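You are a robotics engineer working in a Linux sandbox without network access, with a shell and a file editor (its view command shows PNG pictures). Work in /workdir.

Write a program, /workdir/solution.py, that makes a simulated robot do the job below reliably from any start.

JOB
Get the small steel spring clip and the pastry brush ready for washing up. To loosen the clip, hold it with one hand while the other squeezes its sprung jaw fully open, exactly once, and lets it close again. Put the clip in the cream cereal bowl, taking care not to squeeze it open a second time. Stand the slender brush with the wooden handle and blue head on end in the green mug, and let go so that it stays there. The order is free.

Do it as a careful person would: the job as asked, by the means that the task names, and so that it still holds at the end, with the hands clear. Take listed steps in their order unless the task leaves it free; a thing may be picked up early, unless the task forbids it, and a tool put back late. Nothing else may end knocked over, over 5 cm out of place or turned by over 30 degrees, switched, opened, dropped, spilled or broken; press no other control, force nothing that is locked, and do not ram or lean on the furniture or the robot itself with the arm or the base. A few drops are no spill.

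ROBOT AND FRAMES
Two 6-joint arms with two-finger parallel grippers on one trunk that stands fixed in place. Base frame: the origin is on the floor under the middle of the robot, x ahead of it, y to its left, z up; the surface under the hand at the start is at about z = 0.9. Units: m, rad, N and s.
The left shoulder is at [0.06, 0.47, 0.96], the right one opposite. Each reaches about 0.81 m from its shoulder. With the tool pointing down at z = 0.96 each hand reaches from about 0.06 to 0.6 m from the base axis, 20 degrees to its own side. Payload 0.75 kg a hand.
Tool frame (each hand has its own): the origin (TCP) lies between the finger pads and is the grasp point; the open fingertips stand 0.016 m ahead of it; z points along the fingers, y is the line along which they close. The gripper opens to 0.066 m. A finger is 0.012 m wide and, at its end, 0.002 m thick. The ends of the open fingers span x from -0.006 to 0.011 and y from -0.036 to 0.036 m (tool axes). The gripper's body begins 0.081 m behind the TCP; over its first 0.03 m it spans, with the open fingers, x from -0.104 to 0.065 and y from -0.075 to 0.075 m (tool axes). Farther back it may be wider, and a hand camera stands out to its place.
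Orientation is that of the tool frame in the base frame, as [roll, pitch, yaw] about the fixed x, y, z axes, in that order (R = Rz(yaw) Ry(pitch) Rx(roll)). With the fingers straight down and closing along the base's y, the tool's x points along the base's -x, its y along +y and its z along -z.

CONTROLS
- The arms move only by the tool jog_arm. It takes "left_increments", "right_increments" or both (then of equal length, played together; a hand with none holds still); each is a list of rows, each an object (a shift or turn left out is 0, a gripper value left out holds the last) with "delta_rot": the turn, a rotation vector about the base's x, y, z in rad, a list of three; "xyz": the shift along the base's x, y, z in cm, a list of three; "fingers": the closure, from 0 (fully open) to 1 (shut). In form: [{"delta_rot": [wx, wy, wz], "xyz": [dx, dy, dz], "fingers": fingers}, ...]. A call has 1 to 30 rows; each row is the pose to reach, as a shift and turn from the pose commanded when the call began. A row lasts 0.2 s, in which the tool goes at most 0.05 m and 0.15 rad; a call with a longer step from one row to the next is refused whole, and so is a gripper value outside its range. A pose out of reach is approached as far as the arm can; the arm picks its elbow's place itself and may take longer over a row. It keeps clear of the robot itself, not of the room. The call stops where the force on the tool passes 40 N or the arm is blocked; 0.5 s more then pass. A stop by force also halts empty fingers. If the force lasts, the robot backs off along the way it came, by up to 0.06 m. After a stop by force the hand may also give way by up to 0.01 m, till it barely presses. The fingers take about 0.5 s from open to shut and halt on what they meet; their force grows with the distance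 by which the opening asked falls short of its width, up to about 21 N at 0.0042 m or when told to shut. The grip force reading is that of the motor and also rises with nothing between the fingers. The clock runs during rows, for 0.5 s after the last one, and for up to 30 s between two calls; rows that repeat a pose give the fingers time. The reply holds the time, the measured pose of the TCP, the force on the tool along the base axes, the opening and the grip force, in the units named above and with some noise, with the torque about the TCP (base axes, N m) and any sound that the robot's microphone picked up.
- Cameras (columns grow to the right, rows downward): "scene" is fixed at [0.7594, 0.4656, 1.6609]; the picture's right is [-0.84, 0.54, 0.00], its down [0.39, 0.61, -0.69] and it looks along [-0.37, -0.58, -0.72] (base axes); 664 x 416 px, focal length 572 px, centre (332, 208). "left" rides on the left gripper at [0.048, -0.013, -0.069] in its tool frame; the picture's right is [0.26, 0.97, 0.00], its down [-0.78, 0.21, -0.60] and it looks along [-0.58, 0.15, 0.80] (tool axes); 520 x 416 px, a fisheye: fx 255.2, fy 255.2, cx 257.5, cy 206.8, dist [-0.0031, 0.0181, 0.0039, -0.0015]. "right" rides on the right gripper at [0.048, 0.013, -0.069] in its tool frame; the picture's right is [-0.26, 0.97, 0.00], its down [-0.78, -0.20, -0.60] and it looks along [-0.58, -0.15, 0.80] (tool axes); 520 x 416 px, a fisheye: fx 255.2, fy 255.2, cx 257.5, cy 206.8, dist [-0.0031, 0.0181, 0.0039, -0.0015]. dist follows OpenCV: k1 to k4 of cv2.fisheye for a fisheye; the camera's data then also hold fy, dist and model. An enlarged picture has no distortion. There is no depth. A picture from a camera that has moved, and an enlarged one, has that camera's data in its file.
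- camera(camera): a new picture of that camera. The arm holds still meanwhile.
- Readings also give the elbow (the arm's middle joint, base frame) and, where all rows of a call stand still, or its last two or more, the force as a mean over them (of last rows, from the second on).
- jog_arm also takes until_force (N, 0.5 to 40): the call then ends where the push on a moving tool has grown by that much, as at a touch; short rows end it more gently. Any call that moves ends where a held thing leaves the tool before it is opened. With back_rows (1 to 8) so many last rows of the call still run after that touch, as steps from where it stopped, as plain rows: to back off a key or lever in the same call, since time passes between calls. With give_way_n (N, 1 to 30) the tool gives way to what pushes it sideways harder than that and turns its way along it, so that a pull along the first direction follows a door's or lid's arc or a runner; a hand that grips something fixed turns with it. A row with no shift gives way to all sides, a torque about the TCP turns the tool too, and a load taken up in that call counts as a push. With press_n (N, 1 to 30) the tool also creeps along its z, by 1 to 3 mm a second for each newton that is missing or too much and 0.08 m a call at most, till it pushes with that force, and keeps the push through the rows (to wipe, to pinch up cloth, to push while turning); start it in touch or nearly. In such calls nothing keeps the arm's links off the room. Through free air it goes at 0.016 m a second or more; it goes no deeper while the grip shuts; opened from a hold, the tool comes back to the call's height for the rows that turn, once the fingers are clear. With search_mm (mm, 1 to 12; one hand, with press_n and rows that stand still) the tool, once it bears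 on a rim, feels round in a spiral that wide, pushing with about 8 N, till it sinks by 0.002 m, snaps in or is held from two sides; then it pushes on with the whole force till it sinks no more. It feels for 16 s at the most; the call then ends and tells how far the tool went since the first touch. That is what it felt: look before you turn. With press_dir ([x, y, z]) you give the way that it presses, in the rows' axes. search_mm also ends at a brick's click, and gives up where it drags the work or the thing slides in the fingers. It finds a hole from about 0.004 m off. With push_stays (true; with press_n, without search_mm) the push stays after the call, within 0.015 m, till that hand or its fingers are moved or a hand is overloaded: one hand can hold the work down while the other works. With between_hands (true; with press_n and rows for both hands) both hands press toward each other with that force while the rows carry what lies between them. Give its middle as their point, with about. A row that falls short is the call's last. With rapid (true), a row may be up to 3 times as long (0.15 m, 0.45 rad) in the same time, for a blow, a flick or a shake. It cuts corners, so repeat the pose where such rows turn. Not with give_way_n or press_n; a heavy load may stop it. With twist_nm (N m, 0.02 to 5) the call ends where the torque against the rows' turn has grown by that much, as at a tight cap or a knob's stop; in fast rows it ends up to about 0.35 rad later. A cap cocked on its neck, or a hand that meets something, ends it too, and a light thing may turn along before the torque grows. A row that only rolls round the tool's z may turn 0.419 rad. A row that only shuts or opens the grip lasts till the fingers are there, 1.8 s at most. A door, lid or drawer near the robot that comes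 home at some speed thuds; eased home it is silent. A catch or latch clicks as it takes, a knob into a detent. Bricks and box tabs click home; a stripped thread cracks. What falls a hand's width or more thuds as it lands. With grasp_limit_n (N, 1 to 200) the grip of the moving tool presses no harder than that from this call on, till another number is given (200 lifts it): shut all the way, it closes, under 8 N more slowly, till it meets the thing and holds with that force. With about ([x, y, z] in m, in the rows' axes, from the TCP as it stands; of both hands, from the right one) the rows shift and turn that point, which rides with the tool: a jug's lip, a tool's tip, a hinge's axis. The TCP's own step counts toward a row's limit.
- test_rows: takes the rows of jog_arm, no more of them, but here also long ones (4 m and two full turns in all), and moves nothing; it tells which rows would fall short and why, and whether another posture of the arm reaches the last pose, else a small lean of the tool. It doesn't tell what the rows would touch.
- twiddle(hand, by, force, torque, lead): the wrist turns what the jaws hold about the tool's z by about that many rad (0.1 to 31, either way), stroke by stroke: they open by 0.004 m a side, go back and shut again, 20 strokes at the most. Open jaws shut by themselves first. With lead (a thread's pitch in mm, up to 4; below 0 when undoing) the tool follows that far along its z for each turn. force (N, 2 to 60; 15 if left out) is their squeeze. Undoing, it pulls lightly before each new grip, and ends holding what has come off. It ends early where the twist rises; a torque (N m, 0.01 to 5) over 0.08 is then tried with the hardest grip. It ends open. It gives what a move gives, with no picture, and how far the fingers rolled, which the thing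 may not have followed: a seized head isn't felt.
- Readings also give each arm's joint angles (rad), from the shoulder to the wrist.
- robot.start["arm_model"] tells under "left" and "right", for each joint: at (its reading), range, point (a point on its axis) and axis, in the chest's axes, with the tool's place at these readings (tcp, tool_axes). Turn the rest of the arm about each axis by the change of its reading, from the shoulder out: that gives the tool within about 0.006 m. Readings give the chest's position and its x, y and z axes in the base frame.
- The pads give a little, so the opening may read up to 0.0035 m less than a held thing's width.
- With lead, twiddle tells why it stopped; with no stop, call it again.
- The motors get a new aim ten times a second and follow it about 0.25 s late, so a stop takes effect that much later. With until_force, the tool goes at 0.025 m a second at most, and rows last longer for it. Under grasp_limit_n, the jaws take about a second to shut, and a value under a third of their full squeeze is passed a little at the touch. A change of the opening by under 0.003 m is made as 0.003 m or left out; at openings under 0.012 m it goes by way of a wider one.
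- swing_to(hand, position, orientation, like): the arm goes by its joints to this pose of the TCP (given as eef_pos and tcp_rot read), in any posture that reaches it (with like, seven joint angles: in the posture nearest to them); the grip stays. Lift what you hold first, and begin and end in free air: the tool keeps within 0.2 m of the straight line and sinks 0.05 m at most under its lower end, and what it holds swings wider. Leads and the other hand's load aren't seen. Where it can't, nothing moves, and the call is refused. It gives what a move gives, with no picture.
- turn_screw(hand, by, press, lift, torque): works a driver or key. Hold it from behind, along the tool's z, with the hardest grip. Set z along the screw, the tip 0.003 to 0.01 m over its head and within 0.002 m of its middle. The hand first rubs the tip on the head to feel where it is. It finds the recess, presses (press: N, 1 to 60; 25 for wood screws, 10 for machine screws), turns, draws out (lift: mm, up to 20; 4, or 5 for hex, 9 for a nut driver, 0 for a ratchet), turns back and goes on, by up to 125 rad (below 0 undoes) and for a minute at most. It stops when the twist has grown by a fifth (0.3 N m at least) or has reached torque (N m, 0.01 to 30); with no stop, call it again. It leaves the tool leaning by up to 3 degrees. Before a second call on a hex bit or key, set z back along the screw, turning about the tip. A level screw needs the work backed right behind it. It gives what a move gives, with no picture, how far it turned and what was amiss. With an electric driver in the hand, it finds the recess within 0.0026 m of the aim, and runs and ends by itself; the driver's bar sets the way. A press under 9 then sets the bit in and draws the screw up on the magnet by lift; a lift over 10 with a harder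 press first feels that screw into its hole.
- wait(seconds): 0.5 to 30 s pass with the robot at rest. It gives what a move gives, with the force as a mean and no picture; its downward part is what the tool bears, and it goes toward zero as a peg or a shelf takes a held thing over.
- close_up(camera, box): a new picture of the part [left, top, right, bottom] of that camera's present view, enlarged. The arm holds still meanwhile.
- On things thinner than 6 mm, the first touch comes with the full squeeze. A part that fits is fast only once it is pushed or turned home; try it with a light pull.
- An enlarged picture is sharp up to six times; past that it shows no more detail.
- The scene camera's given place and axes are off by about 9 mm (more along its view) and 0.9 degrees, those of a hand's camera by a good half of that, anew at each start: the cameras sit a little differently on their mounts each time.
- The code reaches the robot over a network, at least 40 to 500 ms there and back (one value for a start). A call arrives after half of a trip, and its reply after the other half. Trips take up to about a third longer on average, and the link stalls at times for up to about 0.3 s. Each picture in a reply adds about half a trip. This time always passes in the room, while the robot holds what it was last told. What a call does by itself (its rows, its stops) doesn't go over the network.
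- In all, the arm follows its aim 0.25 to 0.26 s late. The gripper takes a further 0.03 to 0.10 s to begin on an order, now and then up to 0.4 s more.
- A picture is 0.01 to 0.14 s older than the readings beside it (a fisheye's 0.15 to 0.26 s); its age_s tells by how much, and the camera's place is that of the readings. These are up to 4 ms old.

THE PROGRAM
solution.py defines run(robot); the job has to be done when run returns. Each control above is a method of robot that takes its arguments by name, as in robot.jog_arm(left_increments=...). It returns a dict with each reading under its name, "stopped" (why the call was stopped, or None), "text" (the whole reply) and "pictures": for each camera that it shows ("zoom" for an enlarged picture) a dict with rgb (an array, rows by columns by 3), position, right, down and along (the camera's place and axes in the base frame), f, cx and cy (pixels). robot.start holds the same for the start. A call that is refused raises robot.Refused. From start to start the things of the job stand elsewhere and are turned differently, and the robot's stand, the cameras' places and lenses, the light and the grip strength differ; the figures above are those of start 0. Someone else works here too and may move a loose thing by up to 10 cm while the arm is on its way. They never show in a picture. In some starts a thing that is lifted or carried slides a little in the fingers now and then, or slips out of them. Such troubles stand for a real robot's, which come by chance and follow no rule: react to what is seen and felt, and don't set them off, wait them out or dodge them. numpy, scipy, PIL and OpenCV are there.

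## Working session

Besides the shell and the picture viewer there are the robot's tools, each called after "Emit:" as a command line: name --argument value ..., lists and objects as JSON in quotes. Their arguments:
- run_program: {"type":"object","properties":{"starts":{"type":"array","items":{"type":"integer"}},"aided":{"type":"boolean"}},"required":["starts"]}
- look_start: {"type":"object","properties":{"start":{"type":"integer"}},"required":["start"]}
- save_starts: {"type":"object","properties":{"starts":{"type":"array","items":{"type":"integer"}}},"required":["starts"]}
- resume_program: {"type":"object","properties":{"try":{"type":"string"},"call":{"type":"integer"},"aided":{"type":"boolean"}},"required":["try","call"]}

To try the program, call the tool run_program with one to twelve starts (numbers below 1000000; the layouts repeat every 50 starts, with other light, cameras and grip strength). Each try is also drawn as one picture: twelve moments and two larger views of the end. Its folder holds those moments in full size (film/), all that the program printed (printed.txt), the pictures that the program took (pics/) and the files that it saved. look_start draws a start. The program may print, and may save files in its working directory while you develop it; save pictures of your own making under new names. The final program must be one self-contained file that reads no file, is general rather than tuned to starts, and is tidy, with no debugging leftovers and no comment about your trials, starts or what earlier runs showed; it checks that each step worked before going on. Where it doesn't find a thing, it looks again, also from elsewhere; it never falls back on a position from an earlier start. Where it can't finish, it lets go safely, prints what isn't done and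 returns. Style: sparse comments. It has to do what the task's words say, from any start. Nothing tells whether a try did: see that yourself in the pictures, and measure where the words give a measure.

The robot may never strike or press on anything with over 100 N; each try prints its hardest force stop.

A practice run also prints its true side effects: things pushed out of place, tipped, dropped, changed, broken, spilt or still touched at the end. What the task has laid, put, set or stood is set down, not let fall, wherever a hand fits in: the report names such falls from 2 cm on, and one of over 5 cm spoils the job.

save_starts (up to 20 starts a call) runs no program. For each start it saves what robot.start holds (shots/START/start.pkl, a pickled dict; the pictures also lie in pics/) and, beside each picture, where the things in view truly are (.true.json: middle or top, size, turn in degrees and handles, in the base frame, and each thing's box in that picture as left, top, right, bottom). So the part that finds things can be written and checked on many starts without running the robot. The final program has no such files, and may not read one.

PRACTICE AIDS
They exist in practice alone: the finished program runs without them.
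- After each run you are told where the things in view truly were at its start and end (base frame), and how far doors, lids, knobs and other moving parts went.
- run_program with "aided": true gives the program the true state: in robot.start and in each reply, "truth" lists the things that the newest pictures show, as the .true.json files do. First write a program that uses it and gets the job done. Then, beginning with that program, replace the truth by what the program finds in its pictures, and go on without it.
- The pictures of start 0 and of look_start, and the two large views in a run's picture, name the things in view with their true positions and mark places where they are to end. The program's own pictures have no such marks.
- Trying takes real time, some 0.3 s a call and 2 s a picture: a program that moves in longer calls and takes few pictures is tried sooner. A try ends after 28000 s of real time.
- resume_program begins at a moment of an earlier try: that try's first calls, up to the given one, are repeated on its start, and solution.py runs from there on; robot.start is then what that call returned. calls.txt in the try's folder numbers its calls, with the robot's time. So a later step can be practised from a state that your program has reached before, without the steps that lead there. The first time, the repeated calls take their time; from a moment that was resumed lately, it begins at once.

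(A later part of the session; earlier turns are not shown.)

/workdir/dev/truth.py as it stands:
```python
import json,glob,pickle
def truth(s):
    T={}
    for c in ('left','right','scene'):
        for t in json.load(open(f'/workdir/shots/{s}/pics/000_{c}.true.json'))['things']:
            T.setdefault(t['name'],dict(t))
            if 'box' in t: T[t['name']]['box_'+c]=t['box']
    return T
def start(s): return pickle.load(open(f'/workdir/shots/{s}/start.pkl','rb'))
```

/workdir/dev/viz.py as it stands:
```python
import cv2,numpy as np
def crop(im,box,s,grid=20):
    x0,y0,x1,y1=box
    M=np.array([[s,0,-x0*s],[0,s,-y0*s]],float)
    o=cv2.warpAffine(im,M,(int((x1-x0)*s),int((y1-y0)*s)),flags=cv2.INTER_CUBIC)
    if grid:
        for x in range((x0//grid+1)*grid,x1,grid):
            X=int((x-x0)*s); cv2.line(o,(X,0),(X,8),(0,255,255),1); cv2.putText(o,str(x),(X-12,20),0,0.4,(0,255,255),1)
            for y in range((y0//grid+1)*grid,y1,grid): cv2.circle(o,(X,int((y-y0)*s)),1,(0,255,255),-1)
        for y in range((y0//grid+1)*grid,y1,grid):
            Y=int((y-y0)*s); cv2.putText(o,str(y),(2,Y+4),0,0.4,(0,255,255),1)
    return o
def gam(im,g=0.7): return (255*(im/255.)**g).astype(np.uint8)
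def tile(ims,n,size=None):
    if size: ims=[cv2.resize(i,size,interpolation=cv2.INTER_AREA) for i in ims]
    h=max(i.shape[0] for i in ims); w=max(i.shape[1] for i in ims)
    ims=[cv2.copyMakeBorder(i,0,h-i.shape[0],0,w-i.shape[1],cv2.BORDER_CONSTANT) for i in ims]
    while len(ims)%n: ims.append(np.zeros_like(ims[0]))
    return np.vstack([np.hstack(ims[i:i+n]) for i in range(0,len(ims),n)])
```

```bash
cd /workdir/dev; mkdir -p src; cat > src/a_kin.py <<'E'
import cv2
import numpy as np
from scipy import ndimage
from scipy.optimize import least_squares, minimize
from scipy.spatial.transform import Rotation

UP = np.array([0.0, 0.0, 1.0])
SIDE = {"left": 1.0, "right": -1.0}


# ---------------------------------------------------------------- geometry

def unit(v):
    return np.asarray(v, float) / (np.linalg.norm(v, axis=-1, keepdims=True) + 1e-12)


def rot(v):
    return cv2.Rodrigues(np.asarray(v, float))[0]


def rotvec(R):
    return Rotation.from_matrix(R).as_rotvec()


def rx(a):
    return rot([a, 0, 0])


def ry(a):
    return rot([0, a, 0])


def rz(a):
    return rot([0, 0, a])


def pose(R=np.eye(3), p=(0, 0, 0)):
    T = np.eye(4)
    T[:3, :3], T[:3, 3] = R, p
    return T


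def inv(T):
    return pose(T[:3, :3].T, -T[:3, :3].T @ T[:3, 3])


def apply(T, points):
    return np.asarray(points, float) @ T[:3, :3].T + T[:3, 3]


def shifted(T, by):
    return pose(T[:3, :3], T[:3, 3] + by)


def gap(A, B):
    """Distance and angle between two poses."""
    cos = (np.sum(A[:3, :3] * B[:3, :3]) - 1) / 2
    return np.linalg.norm(A[:3, 3] - B[:3, 3]), np.arccos(np.clip(cos, -1, 1))


def between(A, B, s):
    turn = rot(s * rotvec(B[:3, :3] @ A[:3, :3].T))
    return pose(turn @ A[:3, :3], A[:3, 3] + s * (B[:3, 3] - A[:3, 3]))


def wrap(a):
    return (a + np.pi) % (2 * np.pi) - np.pi


# -------------------------------------------------------------- kinematics

class Kinematics:
    """A waist, two parallel joints and a spherical wrist."""

    def __init__(self, model, chest):
        used = [0, 1, 3, 4, 5, 6]
        points = np.array(model["point"]) + chest
        self.limits = np.array(model["range"])[used]
        self.sign = np.sign(model["axis"][0][2])
        self.shoulder = points[1]
        upper = points[3] - points[1]
        self.upper = np.linalg.norm(upper)
        self.fore = np.linalg.norm(points[5] - points[3])
        self.hand = np.linalg.norm(np.array(model["tcp"]) + chest - points[5])
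        ahead = rz(self.sign * model["at"][0])[:, 0]
        self.bend = np.arctan2(upper @ ahead, upper[2]) - model["at"][1]

    def links(self, q):
        waist = rz(self.sign * q[0])
        elbow = self.shoulder + self.upper * (waist @ ry(q[1] + self.bend))[:, 2]
        fore = waist @ ry(q[1] + q[2])
        return elbow, elbow + self.fore * fore[:, 2], fore

    def forward(self, q):
        _, wrist, fore = self.links(q)
        R = fore @ rz(self.sign * q[3]) @ ry(q[4]) @ rz(self.sign * q[5])
        return pose(R, wrist + self.hand * R[:, 2])

    def solutions(self, T, margin=0.04):
        d = T[:3, 3] - self.hand * T[:3, 2] - self.shoulder
        span = np.linalg.norm(d)
        if not 0.12 < span < self.upper + self.fore - 0.006:
            return []
        heading, slope = np.arctan2(d[1], d[0]), np.arctan2(np.hypot(d[0], d[1]), d[2])
        a = np.arccos((self.upper ** 2 + span ** 2 - self.fore ** 2) / (2 * self.upper * span))
        b = np.arccos((self.fore ** 2 + span ** 2 - self.upper ** 2) / (2 * self.fore * span))
        lift = slope - a - self.bend
        W = (rz(heading) @ ry(slope + b)).T @ T[:3, :3]
        found = []
        for k in (1, -1):
            q = np.array([self.sign * heading, lift, slope + b - lift,
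                          self.sign * np.arctan2(k * W[1, 2], k * W[0, 2]),
                          k * np.arccos(np.clip(W[2, 2], -1, 1)),
                          self.sign * np.arctan2(k * W[2, 1], -k * W[2, 0])])
            if np.all(q > self.limits[:, 0] + margin) and np.all(q < self.limits[:, 1] - margin):
                found.append(q)
        return found

    def nearest(self, T, q, margin=0.04):
        return min(self.solutions(T, margin), key=lambda s: np.abs(s - q).sum(), default=None)

E
cat > exp1.py <<'E'

import pickle
def run(robot):
    st=robot.start
    log=[]
    K={h:Kinematics(st['arm_model'][h],np.array(st['chest position'])) for h in SIDE}
    def meas(r,h): return pose(Rotation.from_euler('xyz',r[h+'_tcp_rot']).as_matrix(),r[h+'_eef_pos'])
    cmd={h:meas(st,h) for h in SIDE}
    last=[st]
    def go(h,T,f=None,hold=0,tag=''):
        d,a=gap(cmd[h],T); n=int(max(d/0.03,a/0.12))+1
        path=[between(cmd[h],T,(i+1)/n) for i in range(n)]+[T]*hold
        for i in range(0,len(path),30):
            rows=[{'xyz':list(100*(P[:3,3]-cmd[h][:3,3])),'delta_rot':list(rotvec(P[:3,:3]@cmd[h][:3,:3].T))} for P in path[i:i+30]]
            if f is not None:
                for x in rows: x['fingers']=f
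            r=robot.jog_arm(**{h+'_increments':rows}); cmd[h]=path[i:i+30][-1]
            if r['stopped']: print('STOP',r['stopped'])
        last[0]=r
        log.append(('move',tag,h,T,r)); return r
    def proj(p,P):
        d=P-p['position']; x,y,z=d@p['right'],d@p['down'],d@p['along']
        r=np.hypot(x,y); th=np.arctan2(r,z); k=p['dist']
        td=th*(1+k[0]*th**2+k[1]*th**4+k[2]*th**6+k[3]*th**8)
        return np.array([p['cx']+p['f']*td*x/r,p['cy']+p['fy']*td*y/r])
    def zoom(h,box,tag):
        r=robot.close_up(camera=h,box=[int(b) for b in box]); log.append(('zoom',tag,h,box,r,last[0]))
    D=ry(np.pi)
    T={t['name']:t for t in st['truth']}
    c=np.array(T['wire hanging clip']['centre'])+[0,0,0.01]
    go('right',pose(D,[0.3,-0.35,1.15]))
    P=pose(D,[0.33,0.25,1.02]); go('left',P)
    for ax in range(3):
        for s in [1]*6+[-1]*10+[1]*4:
            P=shifted(P,np.eye(3)[ax]*0.003*s); go('left',P,tag='step')
    log.append(('move','wait','left',P,robot.wait(seconds=3)))
    for ax in range(3):
        for s in [1]*3+[-1]*6+[1]*3:
            P=pose(rot(np.eye(3)[ax]*0.015*s)@P[:3,:3],P[:3,3]); go('left',P,tag='step')
    go('right',pose(D,[0.33,-0.35,1.05]))
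    for h in SIDE:
        for f in (0,0.4,0.8,1,0):
            go(h,cmd[h],f,hold=4)
            zoom(h,[130,80,390,340],'finger')
            log.append(('cam','finger',h,None,robot.camera(camera=h),last[0]))
    pickle.dump((st,log),open('log.pkl','wb'))
    # the left hand seen by the right one
    R=np.c_[[0,0,-1],[1,0,0],[0,-1,0]].astype(float)
    A=pose(rx(np.radians(35))@R,[0.30,0.07,1.12])
    go('left',A,0)
    R2=np.c_[[0,0,-1],[-1,0,0],[0,1,0]].astype(float)
    B=pose(rx(np.radians(-25))@R2,[0.30,-0.08,1.13])
    go('right',pose(D,[0.3,-0.25,1.15]))
    go('right',B,0)
    for roll in (0,-45,-90,-135):
        go('left',A@pose(rz(np.radians(roll))),0.5)
        zoom('right',[130,80,390,340],'hand')
        r=robot.camera(camera='scene'); log.append(('cam','hand','scene',None,r,last[0]))
        p=r['pictures']['scene']; d=apply(A,[0,0,-0.06])-p['position']; u=np.array([p['cx']+p['f']*(d@p['right'])/(d@p['along']),p['cy']+p['f']*(d@p['down'])/(d@p['along'])])
        zoom('scene',[max(0,u[0]-100),max(0,u[1]-100),min(664,u[0]+100),u[1]+100],'hand')
    pickle.dump((st,log),open('log.pkl','wb'))
E
cat src/a_kin.py exp1.py > ../solution.py
python3 - <<'E'
exec(open('src/a_kin.py').read())
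from truth import *
np.set_printoptions(precision=4,suppress=True,linewidth=160)
for s in range(0,50,8):
    st=start(s)
    for h in SIDE:
        K=Kinematics(st['arm_model'][h],np.array(st['chest position']))
        T=pose(Rotation.from_euler('xyz',st[h+'_tcp_rot']).as_matrix(),st[h+'_eef_pos'])
        q=np.array(st[h+'_joint angles'])[[0,1,3,4,5,6]]
        p=st['pictures'][h]; C=inv(T)@pose(np.c_[p['right'],p['down'],p['along']],p['position'])
        print(s,h[0],K.shoulder,np.array([K.upper,K.fore,K.hand,K.bend]),np.array(gap(K.forward(q),T)),C[:3,3],C[:3,2],p['f'],p['cx'],p['cy'])
E
```

```text
0 l [0.0599 0.4701 0.9599] [0.3059 0.3    0.1997 0.196 ] [0.0005 0.0019] [ 0.0478 -0.0123 -0.0709] [-0.5747  0.1519  0.8043] 255.2 257.5 206.8
0 r [ 0.0599 -0.4699  0.9599] [0.3058 0.3    0.1997 0.196 ] [0.0001 0.0026] [ 0.0489  0.0125 -0.0703] [-0.576  -0.1535  0.803 ] 255.2 257.5 206.8
8 l [0.0599 0.4701 0.96  ] [0.3058 0.3    0.1997 0.196 ] [0.0006 0.0023] [ 0.0478 -0.0125 -0.0704] [-0.5786  0.1525  0.8012] 255.2 257.5 206.8
8 r [ 0.0599 -0.4699  0.96  ] [0.3059 0.2999 0.1997 0.196 ] [0.0001 0.0014] [ 0.0486  0.0129 -0.07  ] [-0.579  -0.1529  0.8008] 255.2 257.5 206.8
16 l [0.06   0.47   0.9601] [0.3059 0.3    0.1997 0.196 ] [0.0004 0.0017] [ 0.0477 -0.0122 -0.0712] [-0.5772  0.1531  0.8021] 255.2 257.5 206.8
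16 r [ 0.06   -0.47    0.9601] [0.3058 0.3    0.1997 0.1959] [0.0005 0.0031] [ 0.0484  0.0131 -0.0699] [-0.5781 -0.152   0.8017] 255.2 257.5 206.8
24 l [0.0601 0.4699 0.9601] [0.3058 0.3    0.1997 0.1958] [0.0004 0.0017] [ 0.0478 -0.0128 -0.0709] [-0.5759  0.1536  0.8029] 255.2 257.5 206.8
24 r [ 0.0601 -0.4701  0.9601] [0.3058 0.3    0.1997 0.1961] [0.0004 0.0006] [ 0.0471  0.0129 -0.0701] [-0.5755 -0.1529  0.8034] 255.2 257.5 206.8
32 l [0.0602 0.4699 0.9601] [0.3058 0.3    0.1998 0.1959] [0.0003 0.0018] [ 0.0478 -0.0125 -0.0706] [-0.5759  0.1511  0.8035] 255.2 257.5 206.8
32 r [ 0.0602 -0.4701  0.9601] [0.3058 0.3    0.1997 0.1959] [0.0003 0.0025] [ 0.0476  0.012  -0.0699] [-0.5765 -0.1544  0.8024] 255.2 257.5 206.8
40 l [0.06   0.47   0.9599] [0.3059 0.3    0.1997 0.196 ] [0.0005 0.0024] [ 0.048  -0.0126 -0.0709] [-0.5778  0.1536  0.8015] 255.2 257.5 206.8
40 r [ 0.06   -0.47    0.9599] [0.3059 0.2999 0.1997 0.1959] [0.001  0.0013] [ 0.0482  0.0116 -0.0703] [-0.5773 -0.1519  0.8023] 255.2 257.5 206.8
48 l [0.06 0.47 0.96] [0.3058 0.3    0.1997 0.1959] [0.0003 0.0025] [ 0.0479 -0.0126 -0.0709] [-0.5783  0.1523  0.8015] 255.2 257.5 206.8
48 r [ 0.06 -0.47  0.96] [0.3059 0.3    0.1997 0.1959] [0.0005 0.0021] [ 0.0473  0.0119 -0.0705] [-0.5776 -0.1523  0.802 ] 255.2 257.5 206.8
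```

Emit:
run_program --starts '[8]' --aided true

```text
start 8: the program ran to its end; ended at 133 s after 149 calls; force stops 0; side effects: none; picture: runs/005_start8/film.png
truly, at the start (base frame, m): wire hanging clip middle [0.386, 0.194, 0.906], turned -27.0 degrees; clip jaw middle [0.375, 0.172, 0.925], turned to -20.0 degrees (shut -20.0, open 24.0); used cereal bowl middle [0.684, 0.179, 0.934], turned 88.0 degrees; oil brush middle [0.328, -0.122, 0.906], turned -41.0 degrees; used mug middle [0.496, 0.001, 0.947], turned 115.0 degrees; burnt milk pan middle [0.565, -0.25, 0.949], turned -82.0 degrees; used teaspoon middle [0.56, 0.36, 0.907], turned -10.0 degrees; cutlery unit drawer middle [0.498, 0.27, 0.777], slid to 0.0 (shut 0.0, open 0.565)
truly, at the end (base frame, m): wire hanging clip middle [0.386, 0.194, 0.906], turned -27.0 degrees; clip jaw middle [0.375, 0.172, 0.925], turned to -20.0 degrees (shut -20.0, open 24.0); used cereal bowl middle [0.684, 0.179, 0.934], turned 88.0 degrees; oil brush middle [0.328, -0.122, 0.906], turned -41.0 degrees; mug top [0.503, -0.015, 0.907], turned 115.0 degrees; used mug middle [0.496, 0.001, 0.947], turned 115.0 degrees; burnt milk pan middle [0.565, -0.25, 0.949], turned -82.0 degrees; sponge middle [0.665, -0.015, 0.916]
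truly, parts that move: clip jaw turns from -20 (shut) to 24 (open) degrees: -20 at the start, -20 to -20 on the way, -20 at the end; cutlery unit drawer slides from 0 (shut) to 565 (open) mm: 0 at the start, 0 to 0 on the way, 0 at the end; dial turns from 0 (shut) to 355 (open) degrees: 0 at the start, 0 to 0 on the way, 0 at the end; kettle lid turns from 0 (shut) to 82 (open) degrees: -0 at the start, -0 to -0 on the way, -0 at the end
```

```bash
cd /workdir/dev; python3 - <<'E'
exec(open('src/a_kin.py').read())
import pickle
from viz import *
np.set_printoptions(precision=1,suppress=True,linewidth=160,floatmode='fixed')
st,log=pickle.load(open('../runs/005_start8/log.pkl','rb'))
K=Kinematics(st['arm_model']['left'],np.array(st['chest position']))
q0=None;k=0
for e in log:
    if e[0]=='move' and e[1] in('step','wait'):
        r=e[4]; M=pose(Rotation.from_euler('xyz',r['left_tcp_rot']).as_matrix(),r['left_eef_pos'])
        q=np.array(r['left_joint angles'])[[0,1,3,4,5,6]]
        qc=K.nearest(e[3],q)
        if q0 is None:q0=qc;p0=e[3][:3,3]
        k+=1
        if k%2==0 or e[1]=='wait':print(e[1][0],1e3*(e[3][:3,3]-p0),1e3*(M[:3,3]-e[3][:3,3]),np.round(1e3*(qc-q0)).astype(int),np.round(1e3*(q-q0)).astype(int),r['left_force'])
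print([ (e[5][e[2]+'_gripper_width'],e[5][e[2]+'_grip_force']) for e in log if e[0]=='zoom' and e[1]=='finger'])
ims=[gam(e[4]['pictures']['zoom']['rgb'][:,:,::-1],0.5) for e in log if e[0]=='zoom' and e[1]=='hand']
f=[gam(e[4]['pictures']['zoom']['rgb'][:,:,::-1],0.5) for e in log if e[0]=='zoom' and e[1]=='finger']
cv2.imwrite('v.png',tile(ims[0::2]+ims[1::2]+[f[0],f[2],f[3],f[6]],4,(440,440)))
E
```

```text
s [3.0 0.0 0.0] [-4.2  2.2 -3.6] [-5  8 -9  0  1 -5] [-1  4  8  0  4 -4] [-3.4, 1.9, -2.7]
s [9.0 0.0 0.0] [-4.7  3.6  0.6] [-16  23 -27   0   4 -16] [-15   4  -6   0   4 -17] [-11.3, 8.2, -5.0]
s [15.0  0.0  0.0] [-5.5  3.2  0.4] [-26  38 -46   0   8 -26] [-24  17 -22   0   4 -25] [-11.6, 7.4, -5.8]
s [9.0 0.0 0.0] [0.1 2.3 0.7] [-16  23 -27   0   4 -16] [-20  18 -22   0   4 -24] [6.0, -3.7, 5.2]
s [3.0 0.0 0.0] [ 0.6  1.1 -3.8] [-5  8 -9  0  1 -5] [ -8  17  -8   0   4 -11] [12.9, -8.6, 4.7]
s [-3.0  0.0  0.0] [ 0.2  1.5 -4.9] [ 5 -8  9  0 -1  5] [ 3  4 11  0  4 -3] [13.3, -9.4, 4.3]
s [-9.0  0.0  0.0] [ 0.0  1.6 -4.9] [ 16 -23  26   0  -4  16] [ 13 -11  30   0  -1  10] [13.9, -10.9, 4.5]
s [-15.0   0.0   0.0] [-0.3  1.2 -4.7] [ 28 -37  43   0  -6  28] [ 25 -27  48   0  -3  22] [12.3, -10.0, 4.4]
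s [-9.0  0.0  0.0] [-4.4  2.2 -3.6] [ 16 -23  26   0  -4  16] [ 20 -27  46   0  -3  18] [-7.2, 4.1, -6.5]
s [-3.0  0.0  0.0] [-5.5  1.9  1.2] [ 5 -8  9  0 -1  5] [ 11 -27  29   0  -3  10] [-11.0, 7.5, -5.8]
s [-3.0  6.0  0.0] [-2.3 -0.6  1.1] [ -8 -20  23   0  -3  -8] [ -3 -27  29   0  -3  -4] [0.6, -1.7, -1.5]
s [-3.0 12.0  0.0] [-1.5 -1.6 -1.6] [-22 -32  37   0  -5 -22] [-15 -27  37   0  -3 -17] [9.6, -8.8, 3.8]
s [-3.0 18.0  0.0] [-1.2 -0.8 -4.3] [-36 -43  50   0  -7 -36] [-32 -32  53   0  -3 -34] [12.9, -10.8, 5.3]
s [-3.0 12.0  0.0] [-3.1  2.7 -4.3] [-22 -32  37   0  -5 -22] [-22 -32  53   0  -3 -25] [3.4, -1.2, -0.1]
s [-3.0  6.0  0.0] [-3.5  4.3 -0.9] [ -8 -20  23   0  -3  -8] [-11 -32  43   0  -3 -15] [-8.4, 7.8, -6.7]
s [-3.0  0.0  0.0] [-3.4  3.5  1.0] [ 5 -8  9  0 -1  5] [  3 -25  27   0  -3  -1] [-10.9, 8.8, -6.4]
s [-3.0 -6.0  0.0] [-3.9  4.0  1.0] [19  5 -6  0  1 19] [ 17 -17  16   0  -3  13] [-11.3, 9.6, -7.6]
s [ -3.0 -12.0   0.0] [-2.8  3.5  1.1] [ 32  17 -21   0   3  32] [31 -1 -3  0 -1 25] [-10.5, 10.4, -6.9]
s [-3.0 -6.0  0.0] [-1.6 -1.4  1.2] [19  5 -6  0  1 19] [25 -1 -3  0  1 22] [5.2, -6.5, 4.0]
s [-3.0  0.0  0.0] [-0.9 -0.2 -3.5] [ 5 -8  9  0 -1  5] [ 8 -1 13  0  1  4] [9.9, -9.6, 4.4]
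s [-3.0  0.0  6.0] [-1.9  1.3 -8.0] [  5 -10  -8   0  18   5] [ 6 -1  9  0 13  4] [-2.2, 1.6, -10.1]
s [-3.0  0.0 12.0] [-2.1  1.3 -9.7] [  5 -12 -26   0  38   5] [ 6 -1 -6  0 32  4] [-0.9, -0.4, -10.4]
s [-3.0  0.0 18.0] [-1.6  1.0 -9.7] [  5 -14 -44   0  58   5] [  6  -3 -26   0  52   4] [0.4, -0.2, -9.3]
s [-3.0  0.0 12.0] [-0.4  0.1 -3.4] [  5 -12 -26   0  38   5] [  6  -3 -26   0  45   4] [11.0, -8.9, 6.3]
s [-3.0  0.0  6.0] [-1.2  0.6 -3.8] [  5 -10  -8   0  18   5] [ 6 -3 -3  0 24  4] [10.5, -9.5, 5.9]
s [-3.0  0.0  0.0] [-1.1  1.0 -2.9] [ 5 -8  9  0 -1  5] [ 6 -4 15  0  1  4] [10.2, -8.0, 5.0]
s [-3.0  0.0 -6.0] [-0.8  0.9 -1.0] [  5  -5  26   0 -21   5] [  6  -4  29   0 -18   4] [7.3, -5.7, 5.1]
s [ -3.0   0.0 -12.0] [-1.2  1.0  1.0] [  5  -1  42   0 -41   5] [  6  -4  43   0 -36   4] [7.6, -5.8, 6.2]
s [-3.0  0.0 -6.0] [-2.3  1.9 -5.5] [  5  -5  26   0 -21   5] [  6  -4  44   0 -27   4] [-1.0, 0.7, -6.0]
s [-3.0  0.0  0.0] [-3.0  2.7 -7.7] [ 5 -8  9  0 -1  5] [  4  -4  32   0 -10   3] [-3.4, 2.0, -9.1]
w [-3.0  0.0  0.0] [-2.4  2.3 -6.4] [ 5 -8  9  0 -1  5] [ 4 -6 29  0 -8  3] [0.3, 0.6, -5.8]
s [-3.0  0.0  0.0] [-2.3  3.1 -4.7] [ 12  -1   2 -12   9  14] [ 6 -6 23 -5  1  3] [-3.7, 4.2, -8.2]
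s [-3.0  0.0  0.0] [-2.8  4.4  0.3] [ 25  11 -13 -35  31  29] [ 17  -6   8 -26  27  15] [-9.0, 8.7, -7.1]
s [-3.0  0.0  0.0] [-2.0  1.9  0.1] [ 12  -1   2 -12   9  14] [ 11  -6   8 -10  17  10] [3.8, -4.7, 4.2]
s [-3.0  0.0  0.0] [-0.7  1.4 -2.5] [ -1 -14  16  12 -12  -3] [-3 -6 16 10 -3 -6] [10.5, -9.0, 5.6]
s [-3.0  0.0  0.0] [-1.0  0.8 -5.5] [-15 -26  31  36 -33 -21] [-13 -15  37  33 -29 -18] [11.5, -10.1, 4.6]
s [-3.0  0.0  0.0] [-1.9  3.6 -5.3] [ -1 -14  16  12 -12  -3] [-11 -15  37  23 -18 -13] [-2.8, 3.3, -7.9]
s [-3.0  0.0  0.0] [-3.6  2.7 -1.0] [ 0  0  0  9 12 -1] [  1 -17  22   9   4  -1] [-9.2, 5.6, -7.8]
s [-3.0  0.0  0.0] [-4.6  2.7  1.7] [-11  15 -17  28  38 -14] [-10 -10   6  30  31 -11] [-10.5, 7.5, -7.4]
s [-3.0  0.0  0.0] [-2.9  1.9  1.3] [ 0  0  0  9 12 -1] [-1 -8  4 14 22 -4] [1.3, -0.3, 3.3]
s [-3.0  0.0  0.0] [-0.9  1.7 -3.7] [ 11 -15  18 -10 -14  12] [ 6 -8 23 -3 -8  3] [12.5, -10.1, 4.6]
s [-3.0  0.0  0.0] [-1.0  1.8 -5.1] [ 22 -30  35 -29 -40  27] [ 15 -20  43 -21 -36  15] [13.3, -9.9, 4.0]
s [-3.0  0.0  0.0] [-3.2  1.9 -4.0] [ 11 -15  18 -10 -14  12] [ 15 -22  39 -12 -22  15] [-7.6, 5.2, -7.2]
s [-3.0  0.0  0.0] [-3.5  2.3 -0.9] [ 5 -8  9  0 -1 20] [  6 -20  27   2  -6  15] [-3.1, 1.5, -2.0]
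s [-3.0  0.0  0.0] [-3.4  2.2 -0.6] [ 5 -8  9  0 -1 50] [  6 -20  27   2  -6  43] [-5.9, 5.6, -5.6]
s [-3.0  0.0  0.0] [-2.9  2.0 -0.3] [ 5 -8  9  0 -1 20] [  6 -20  25   2  -6  22] [-1.8, 0.3, -2.0]
s [-3.0  0.0  0.0] [-3.6  2.6  0.2] [  5  -8   9   0  -1 -10] [  6 -20  25   2  -1  -6] [-3.7, 3.0, -2.6]
s [-3.0  0.0  0.0] [-3.4  2.5  0.3] [  5  -8   9   0  -1 -40] [  6 -20  23   2  -1 -34] [-2.8, 1.2, 1.0]
s [-3.0  0.0  0.0] [-3.4  2.3  0.3] [  5  -8   9   0  -1 -10] [  6 -20  23   2  -1 -13] [-1.1, 1.7, -0.2]
[(0.0659, 0.0), (0.04, 0.1), (0.0131, 0.0), (0.0, 25.6), (0.0659, 0.0), (0.0659, 0.1), (0.04, 0.0), (0.0131, 0.2), (0.0, 25.7), (0.0656, 0.0)]
```

View /workdir/dev/v.png

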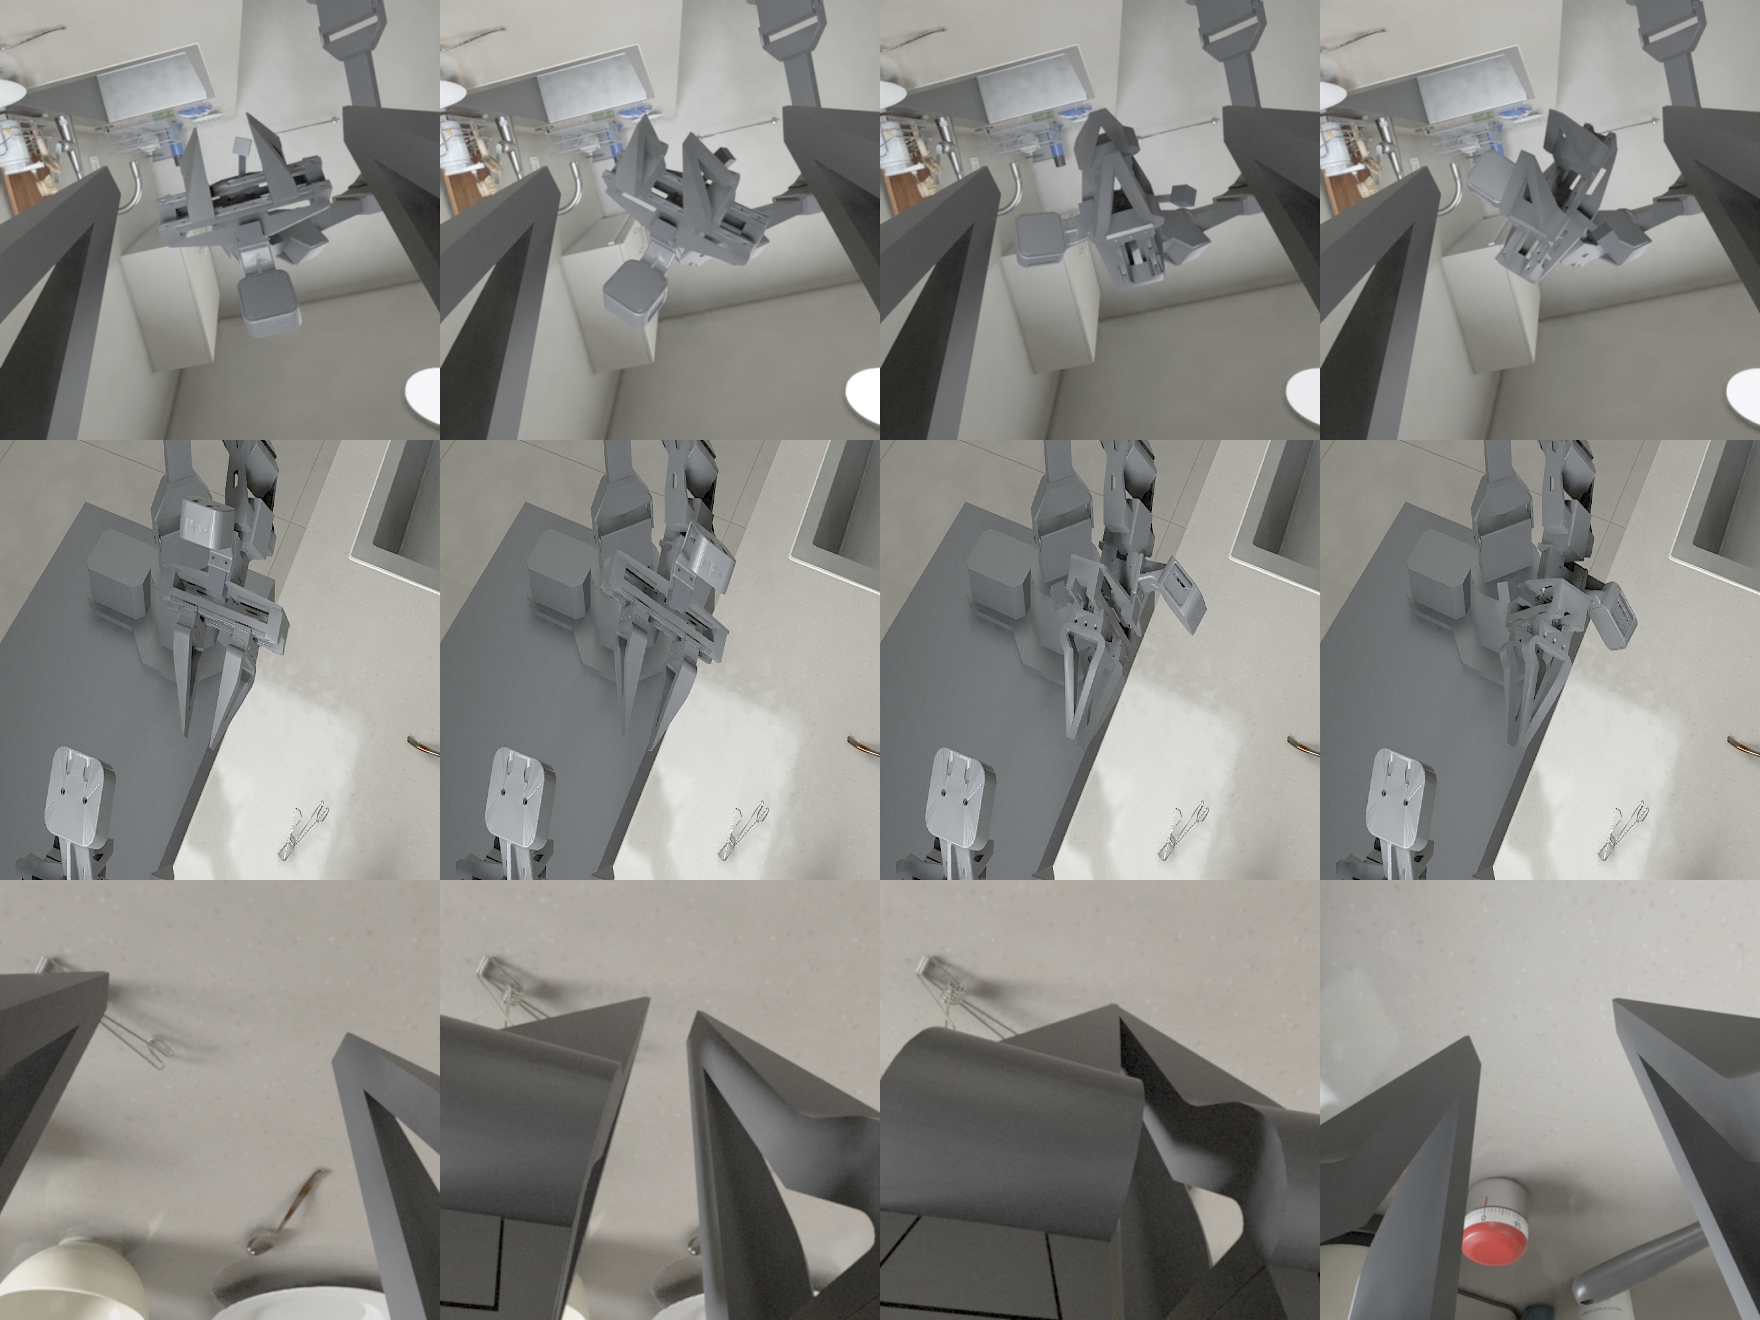

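```bash
cd /workdir/dev; cat > exp2.py <<'E'

import pickle
def run(robot):
    st=robot.start
    log=[]
    K={h:Kinematics(st['arm_model'][h],np.array(st['chest position'])) for h in SIDE}
    def meas(r,h): return pose(Rotation.from_euler('xyz',r[h+'_tcp_rot']).as_matrix(),r[h+'_eef_pos'])
    cmd={h:meas(st,h) for h in SIDE}
    last=[st]
    def Q(h): return np.array(last[0][h+'_joint angles'])[[0,1,3,4,5,6]]
    def go(h,T,f=None,hold=4,tag=''):
        q0=Q(h); q1=K[h].nearest(T,np.r_[q0[:3],0,1.3,0])
        if q1 is None or q1[4]<0.25 or abs(q1[3])>1.5: return None
        n=int(max(np.abs(q1-q0).sum()/0.11,3))+1
        path=[K[h].forward(q0+(q1-q0)*(i+1)/n) for i in range(n)]+[T]*hold
        for i in range(0,len(path),30):
            rows=[{'xyz':list(100*(P[:3,3]-cmd[h][:3,3])),'delta_rot':list(rotvec(P[:3,:3]@cmd[h][:3,:3].T))} for P in path[i:i+30]]
            if f is not None:
                for x in rows: x['fingers']=f
            r=robot.jog_arm(**{h+'_increments':rows}); cmd[h]=path[i:i+30][-1]
            if r['stopped']: print('STOP',r['stopped'])
        last[0]=r
        log.append(('move',tag,h,T,r)); return r
    def proj(h,P):
        p=st['pictures'][h]; C=meas(last[0],h)@inv(meas(st,h))@pose(np.c_[p['right'],p['down'],p['along']],p['position'])
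        x,y,z=apply(inv(C),P)
        r=np.hypot(x,y); th=np.arctan2(r,z); k=p['dist']
        td=th*(1+k[0]*th**2+k[1]*th**4+k[2]*th**6+k[3]*th**8)
        return np.array([p['cx']+p['f']*td*x/r,p['cy']+p['fy']*td*y/r])
    def zoom(h,box,tag):
        r=robot.close_up(camera=h,box=[int(b) for b in box]); log.append(('zoom',tag,h,box,r,last[0]))
    D=ry(np.pi)
    T={t['name']:t for t in st['truth']}
    c=np.array(T['wire hanging clip']['centre'])+[0,0,0.008]
    go('right',pose(D,[0.3,-0.4,1.15]))
    rg=np.random.default_rng(1)
    def views(h,n,dmin,dmax):
        for yaw in np.linspace(-170,170,n):
            for k in range(50):
                d=rg.uniform(dmin,dmax)
                R=rot(np.r_[rg.normal(size=2)*0.33,0])@rz(np.radians(yaw)-SIDE[h]*0.7)@D
                off=np.array([0.048-(d+0.07)*np.tan(np.radians(rg.uniform(8,20))),0,d])
                P=pose(R,c-R@off)
                pts=apply(P,[[-0.104,0,-0.095],[0,.075,-.08],[0,-.075,-.08],[.06,0,-.07]])
                if pts[:,2].min()>1.03 and go(h,P): break
            else: continue
            u=proj(h,c); w=min(105,u[1])
            zoom(h,[u[0]-w,u[1]-w,u[0]+w,u[1]+w],'clip')
    views('left',10,0.05,0.08)
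    views('left',10,0.12,0.25)
    go('left',pose(D,[0.3,0.45,1.15]))
    views('right',10,0.12,0.25)
    pickle.dump((st,log),open('log.pkl','wb'))
E
cat src/a_kin.py exp2.py > ../solution.py
```

```text
(no output)
```

Emit:
run_program --starts '[19,32,13]' --aided true

```text
start 19: the program ran to its end; ended at 227 s after 75 calls; force stops 0; side effects: none; picture: runs/006_start19/film.png
truly, at the start (base frame, m): wire hanging clip middle [0.336, 0.014, 0.906], turned 102.0 degrees; clip jaw middle [0.36, 0.02, 0.925], turned to -20.0 degrees (shut -20.0, open 24.0); used cereal bowl middle [0.616, 0.122, 0.934], turned 95.0 degrees; oil brush middle [0.314, -0.138, 0.906], turned 120.0 degrees; used mug middle [0.514, -0.088, 0.947], turned 103.0 degrees; burnt milk pan middle [0.565, -0.35, 0.949], turned -82.0 degrees; used teaspoon middle [0.56, 0.26, 0.907], turned -10.0 degrees; cutlery unit drawer middle [0.498, 0.17, 0.777], slid to 0.0 (shut 0.0, open 0.565)
truly, at the end (base frame, m): wire hanging clip middle [0.336, 0.014, 0.906], turned 102.0 degrees; clip jaw middle [0.36, 0.02, 0.925], turned to -20.0 degrees (shut -20.0, open 24.0); used cereal bowl middle [0.616, 0.122, 0.934], turned 95.0 degrees; oil brush middle [0.314, -0.138, 0.906], turned 120.0 degrees; mug top [0.518, -0.105, 0.907], turned 103.0 degrees; used mug middle [0.514, -0.088, 0.947], turned 103.0 degrees; cutlery unit drawer middle [0.498, 0.17, 0.777], slid to 0.0 (shut 0.0, open 0.565); sponge middle [0.665, -0.115, 0.916]; burnt milk pan middle [0.565, -0.35, 0.949], turned -82.0 degrees; used teaspoon middle [0.56, 0.26, 0.907], turned -10.0 degrees
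truly, parts that move: clip jaw turns from -20 (shut) to 24 (open) degrees: -20 at the start, -20 to -20 on the way, -20 at the end; cutlery unit drawer slides from 0 (shut) to 565 (open) mm: 0 at the start, 0 to 0 on the way, 0 at the end; dial turns from 0 (shut) to 355 (open) degrees: 0 at the start, 0 to 0 on the way, 0 at the end

start 32: the program ran to its end; ended at 221 s after 72 calls; force stops 0; side effects: none; picture: runs/006_start32/film.png
truly, at the start (base frame, m): wire hanging clip middle [0.308, 0.05, 0.906], turned -85.0 degrees; clip jaw middle [0.284, 0.047, 0.925], turned to -20.0 degrees (shut -20.0, open 24.0); used cereal bowl middle [0.685, -0.157, 0.934], turned -169.0 degrees; oil brush middle [0.28, -0.246, 0.906], turned 51.0 degrees; mug top [0.53, -0.263, 0.907], turned -101.0 degrees; used mug middle [0.527, -0.281, 0.947], turned -101.0 degrees; burnt milk pan middle [0.565, -0.55, 0.949], turned -82.0 degrees; sponge middle [0.665, -0.315, 0.916]
truly, at the end (base frame, m): wire hanging clip middle [0.308, 0.05, 0.906], turned -85.0 degrees; clip jaw middle [0.284, 0.047, 0.925], turned to -20.0 degrees (shut -20.0, open 24.0); used cereal bowl middle [0.685, -0.157, 0.934], turned -169.0 degrees; oil brush middle [0.28, -0.246, 0.906], turned 51.0 degrees; mug top [0.53, -0.263, 0.907], turned -101.0 degrees; used teaspoon middle [0.56, 0.06, 0.907], turned -10.0 degrees; cutlery unit drawer middle [0.498, -0.03, 0.777], slid to 0.0 (shut 0.0, open 0.565); used mug middle [0.527, -0.281, 0.947], turned -101.0 degrees
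truly, parts that move: clip jaw turns from -20 (shut) to 24 (open) degrees: -20 at the start, -20 to -20 on the way, -20 at the end; cutlery unit drawer slides from 0 (shut) to 565 (open) mm: 0 at the start, 0 to 0 on the way, 0 at the end

start 13: the program ran to its end; ended at 220 s after 70 calls; force stops 0; side effects: none; picture: runs/006_start13/film.png
truly, at the start (base frame, m): wire hanging clip middle [0.383, 0.024, 0.906], turned -65.0 degrees; clip jaw middle [0.361, 0.013, 0.925], turned to -20.0 degrees (shut -20.0, open 24.0); used cereal bowl middle [0.621, 0.136, 0.934], turned -175.0 degrees; oil brush middle [0.308, -0.204, 0.906], turned -89.0 degrees; used mug middle [0.491, -0.114, 0.947], turned 143.0 degrees; burnt milk pan middle [0.565, -0.35, 0.949], turned -82.0 degrees; sponge middle [0.665, -0.115, 0.916]; used teaspoon middle [0.56, 0.26, 0.907], turned -10.0 degrees
truly, at the end (base frame, m): wire hanging clip middle [0.383, 0.024, 0.906], turned -65.0 degrees; clip jaw middle [0.361, 0.013, 0.925], turned to -20.0 degrees (shut -20.0, open 24.0); used cereal bowl middle [0.621, 0.136, 0.934], turned -175.0 degrees; oil brush middle [0.308, -0.204, 0.906], turned -89.0 degrees; mug top [0.505, -0.125, 0.907], turned 143.0 degrees; used mug middle [0.491, -0.114, 0.947], turned 143.0 degrees; sponge middle [0.665, -0.115, 0.916]; burnt milk pan middle [0.565, -0.35, 0.949], turned -82.0 degrees; measuring jug middle [0.735, -0.25, 0.972], turned -70.0 degrees; cutlery unit drawer middle [0.498, 0.17, 0.777], slid to 0.0 (shut 0.0, open 0.565); used teaspoon middle [0.56, 0.26, 0.907], turned -10.0 degrees
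truly, parts that move: clip jaw turns from -20 (shut) to 24 (open) degrees: -20 at the start, -20 to -20 on the way, -20 at the end; dial turns from 0 (shut) to 355 (open) degrees: 0 at the start, 0 to 0 on the way, 0 at the end; cutlery unit drawer slides from 0 (shut) to 565 (open) mm: 0 at the start, 0 to 0 on the way, 0 at the end
```

```bash
cd /workdir/dev; python3 - <<'E'
import pickle
from viz import *
ims=[]
for s in (19,32,13):
    st,log=pickle.load(open(f'../runs/006_start{s}/log.pkl','rb'))
    z=[e[4]['pictures']['zoom']['rgb'][:,:,::-1] for e in log if e[0]=='zoom']
    print(len(z))
    ims+=[z[i] for i in (1,5,8,13,24)]
cv2.imwrite('v.png',tile(ims,5,(360,360)))
E
```

```text
30
30
30
```

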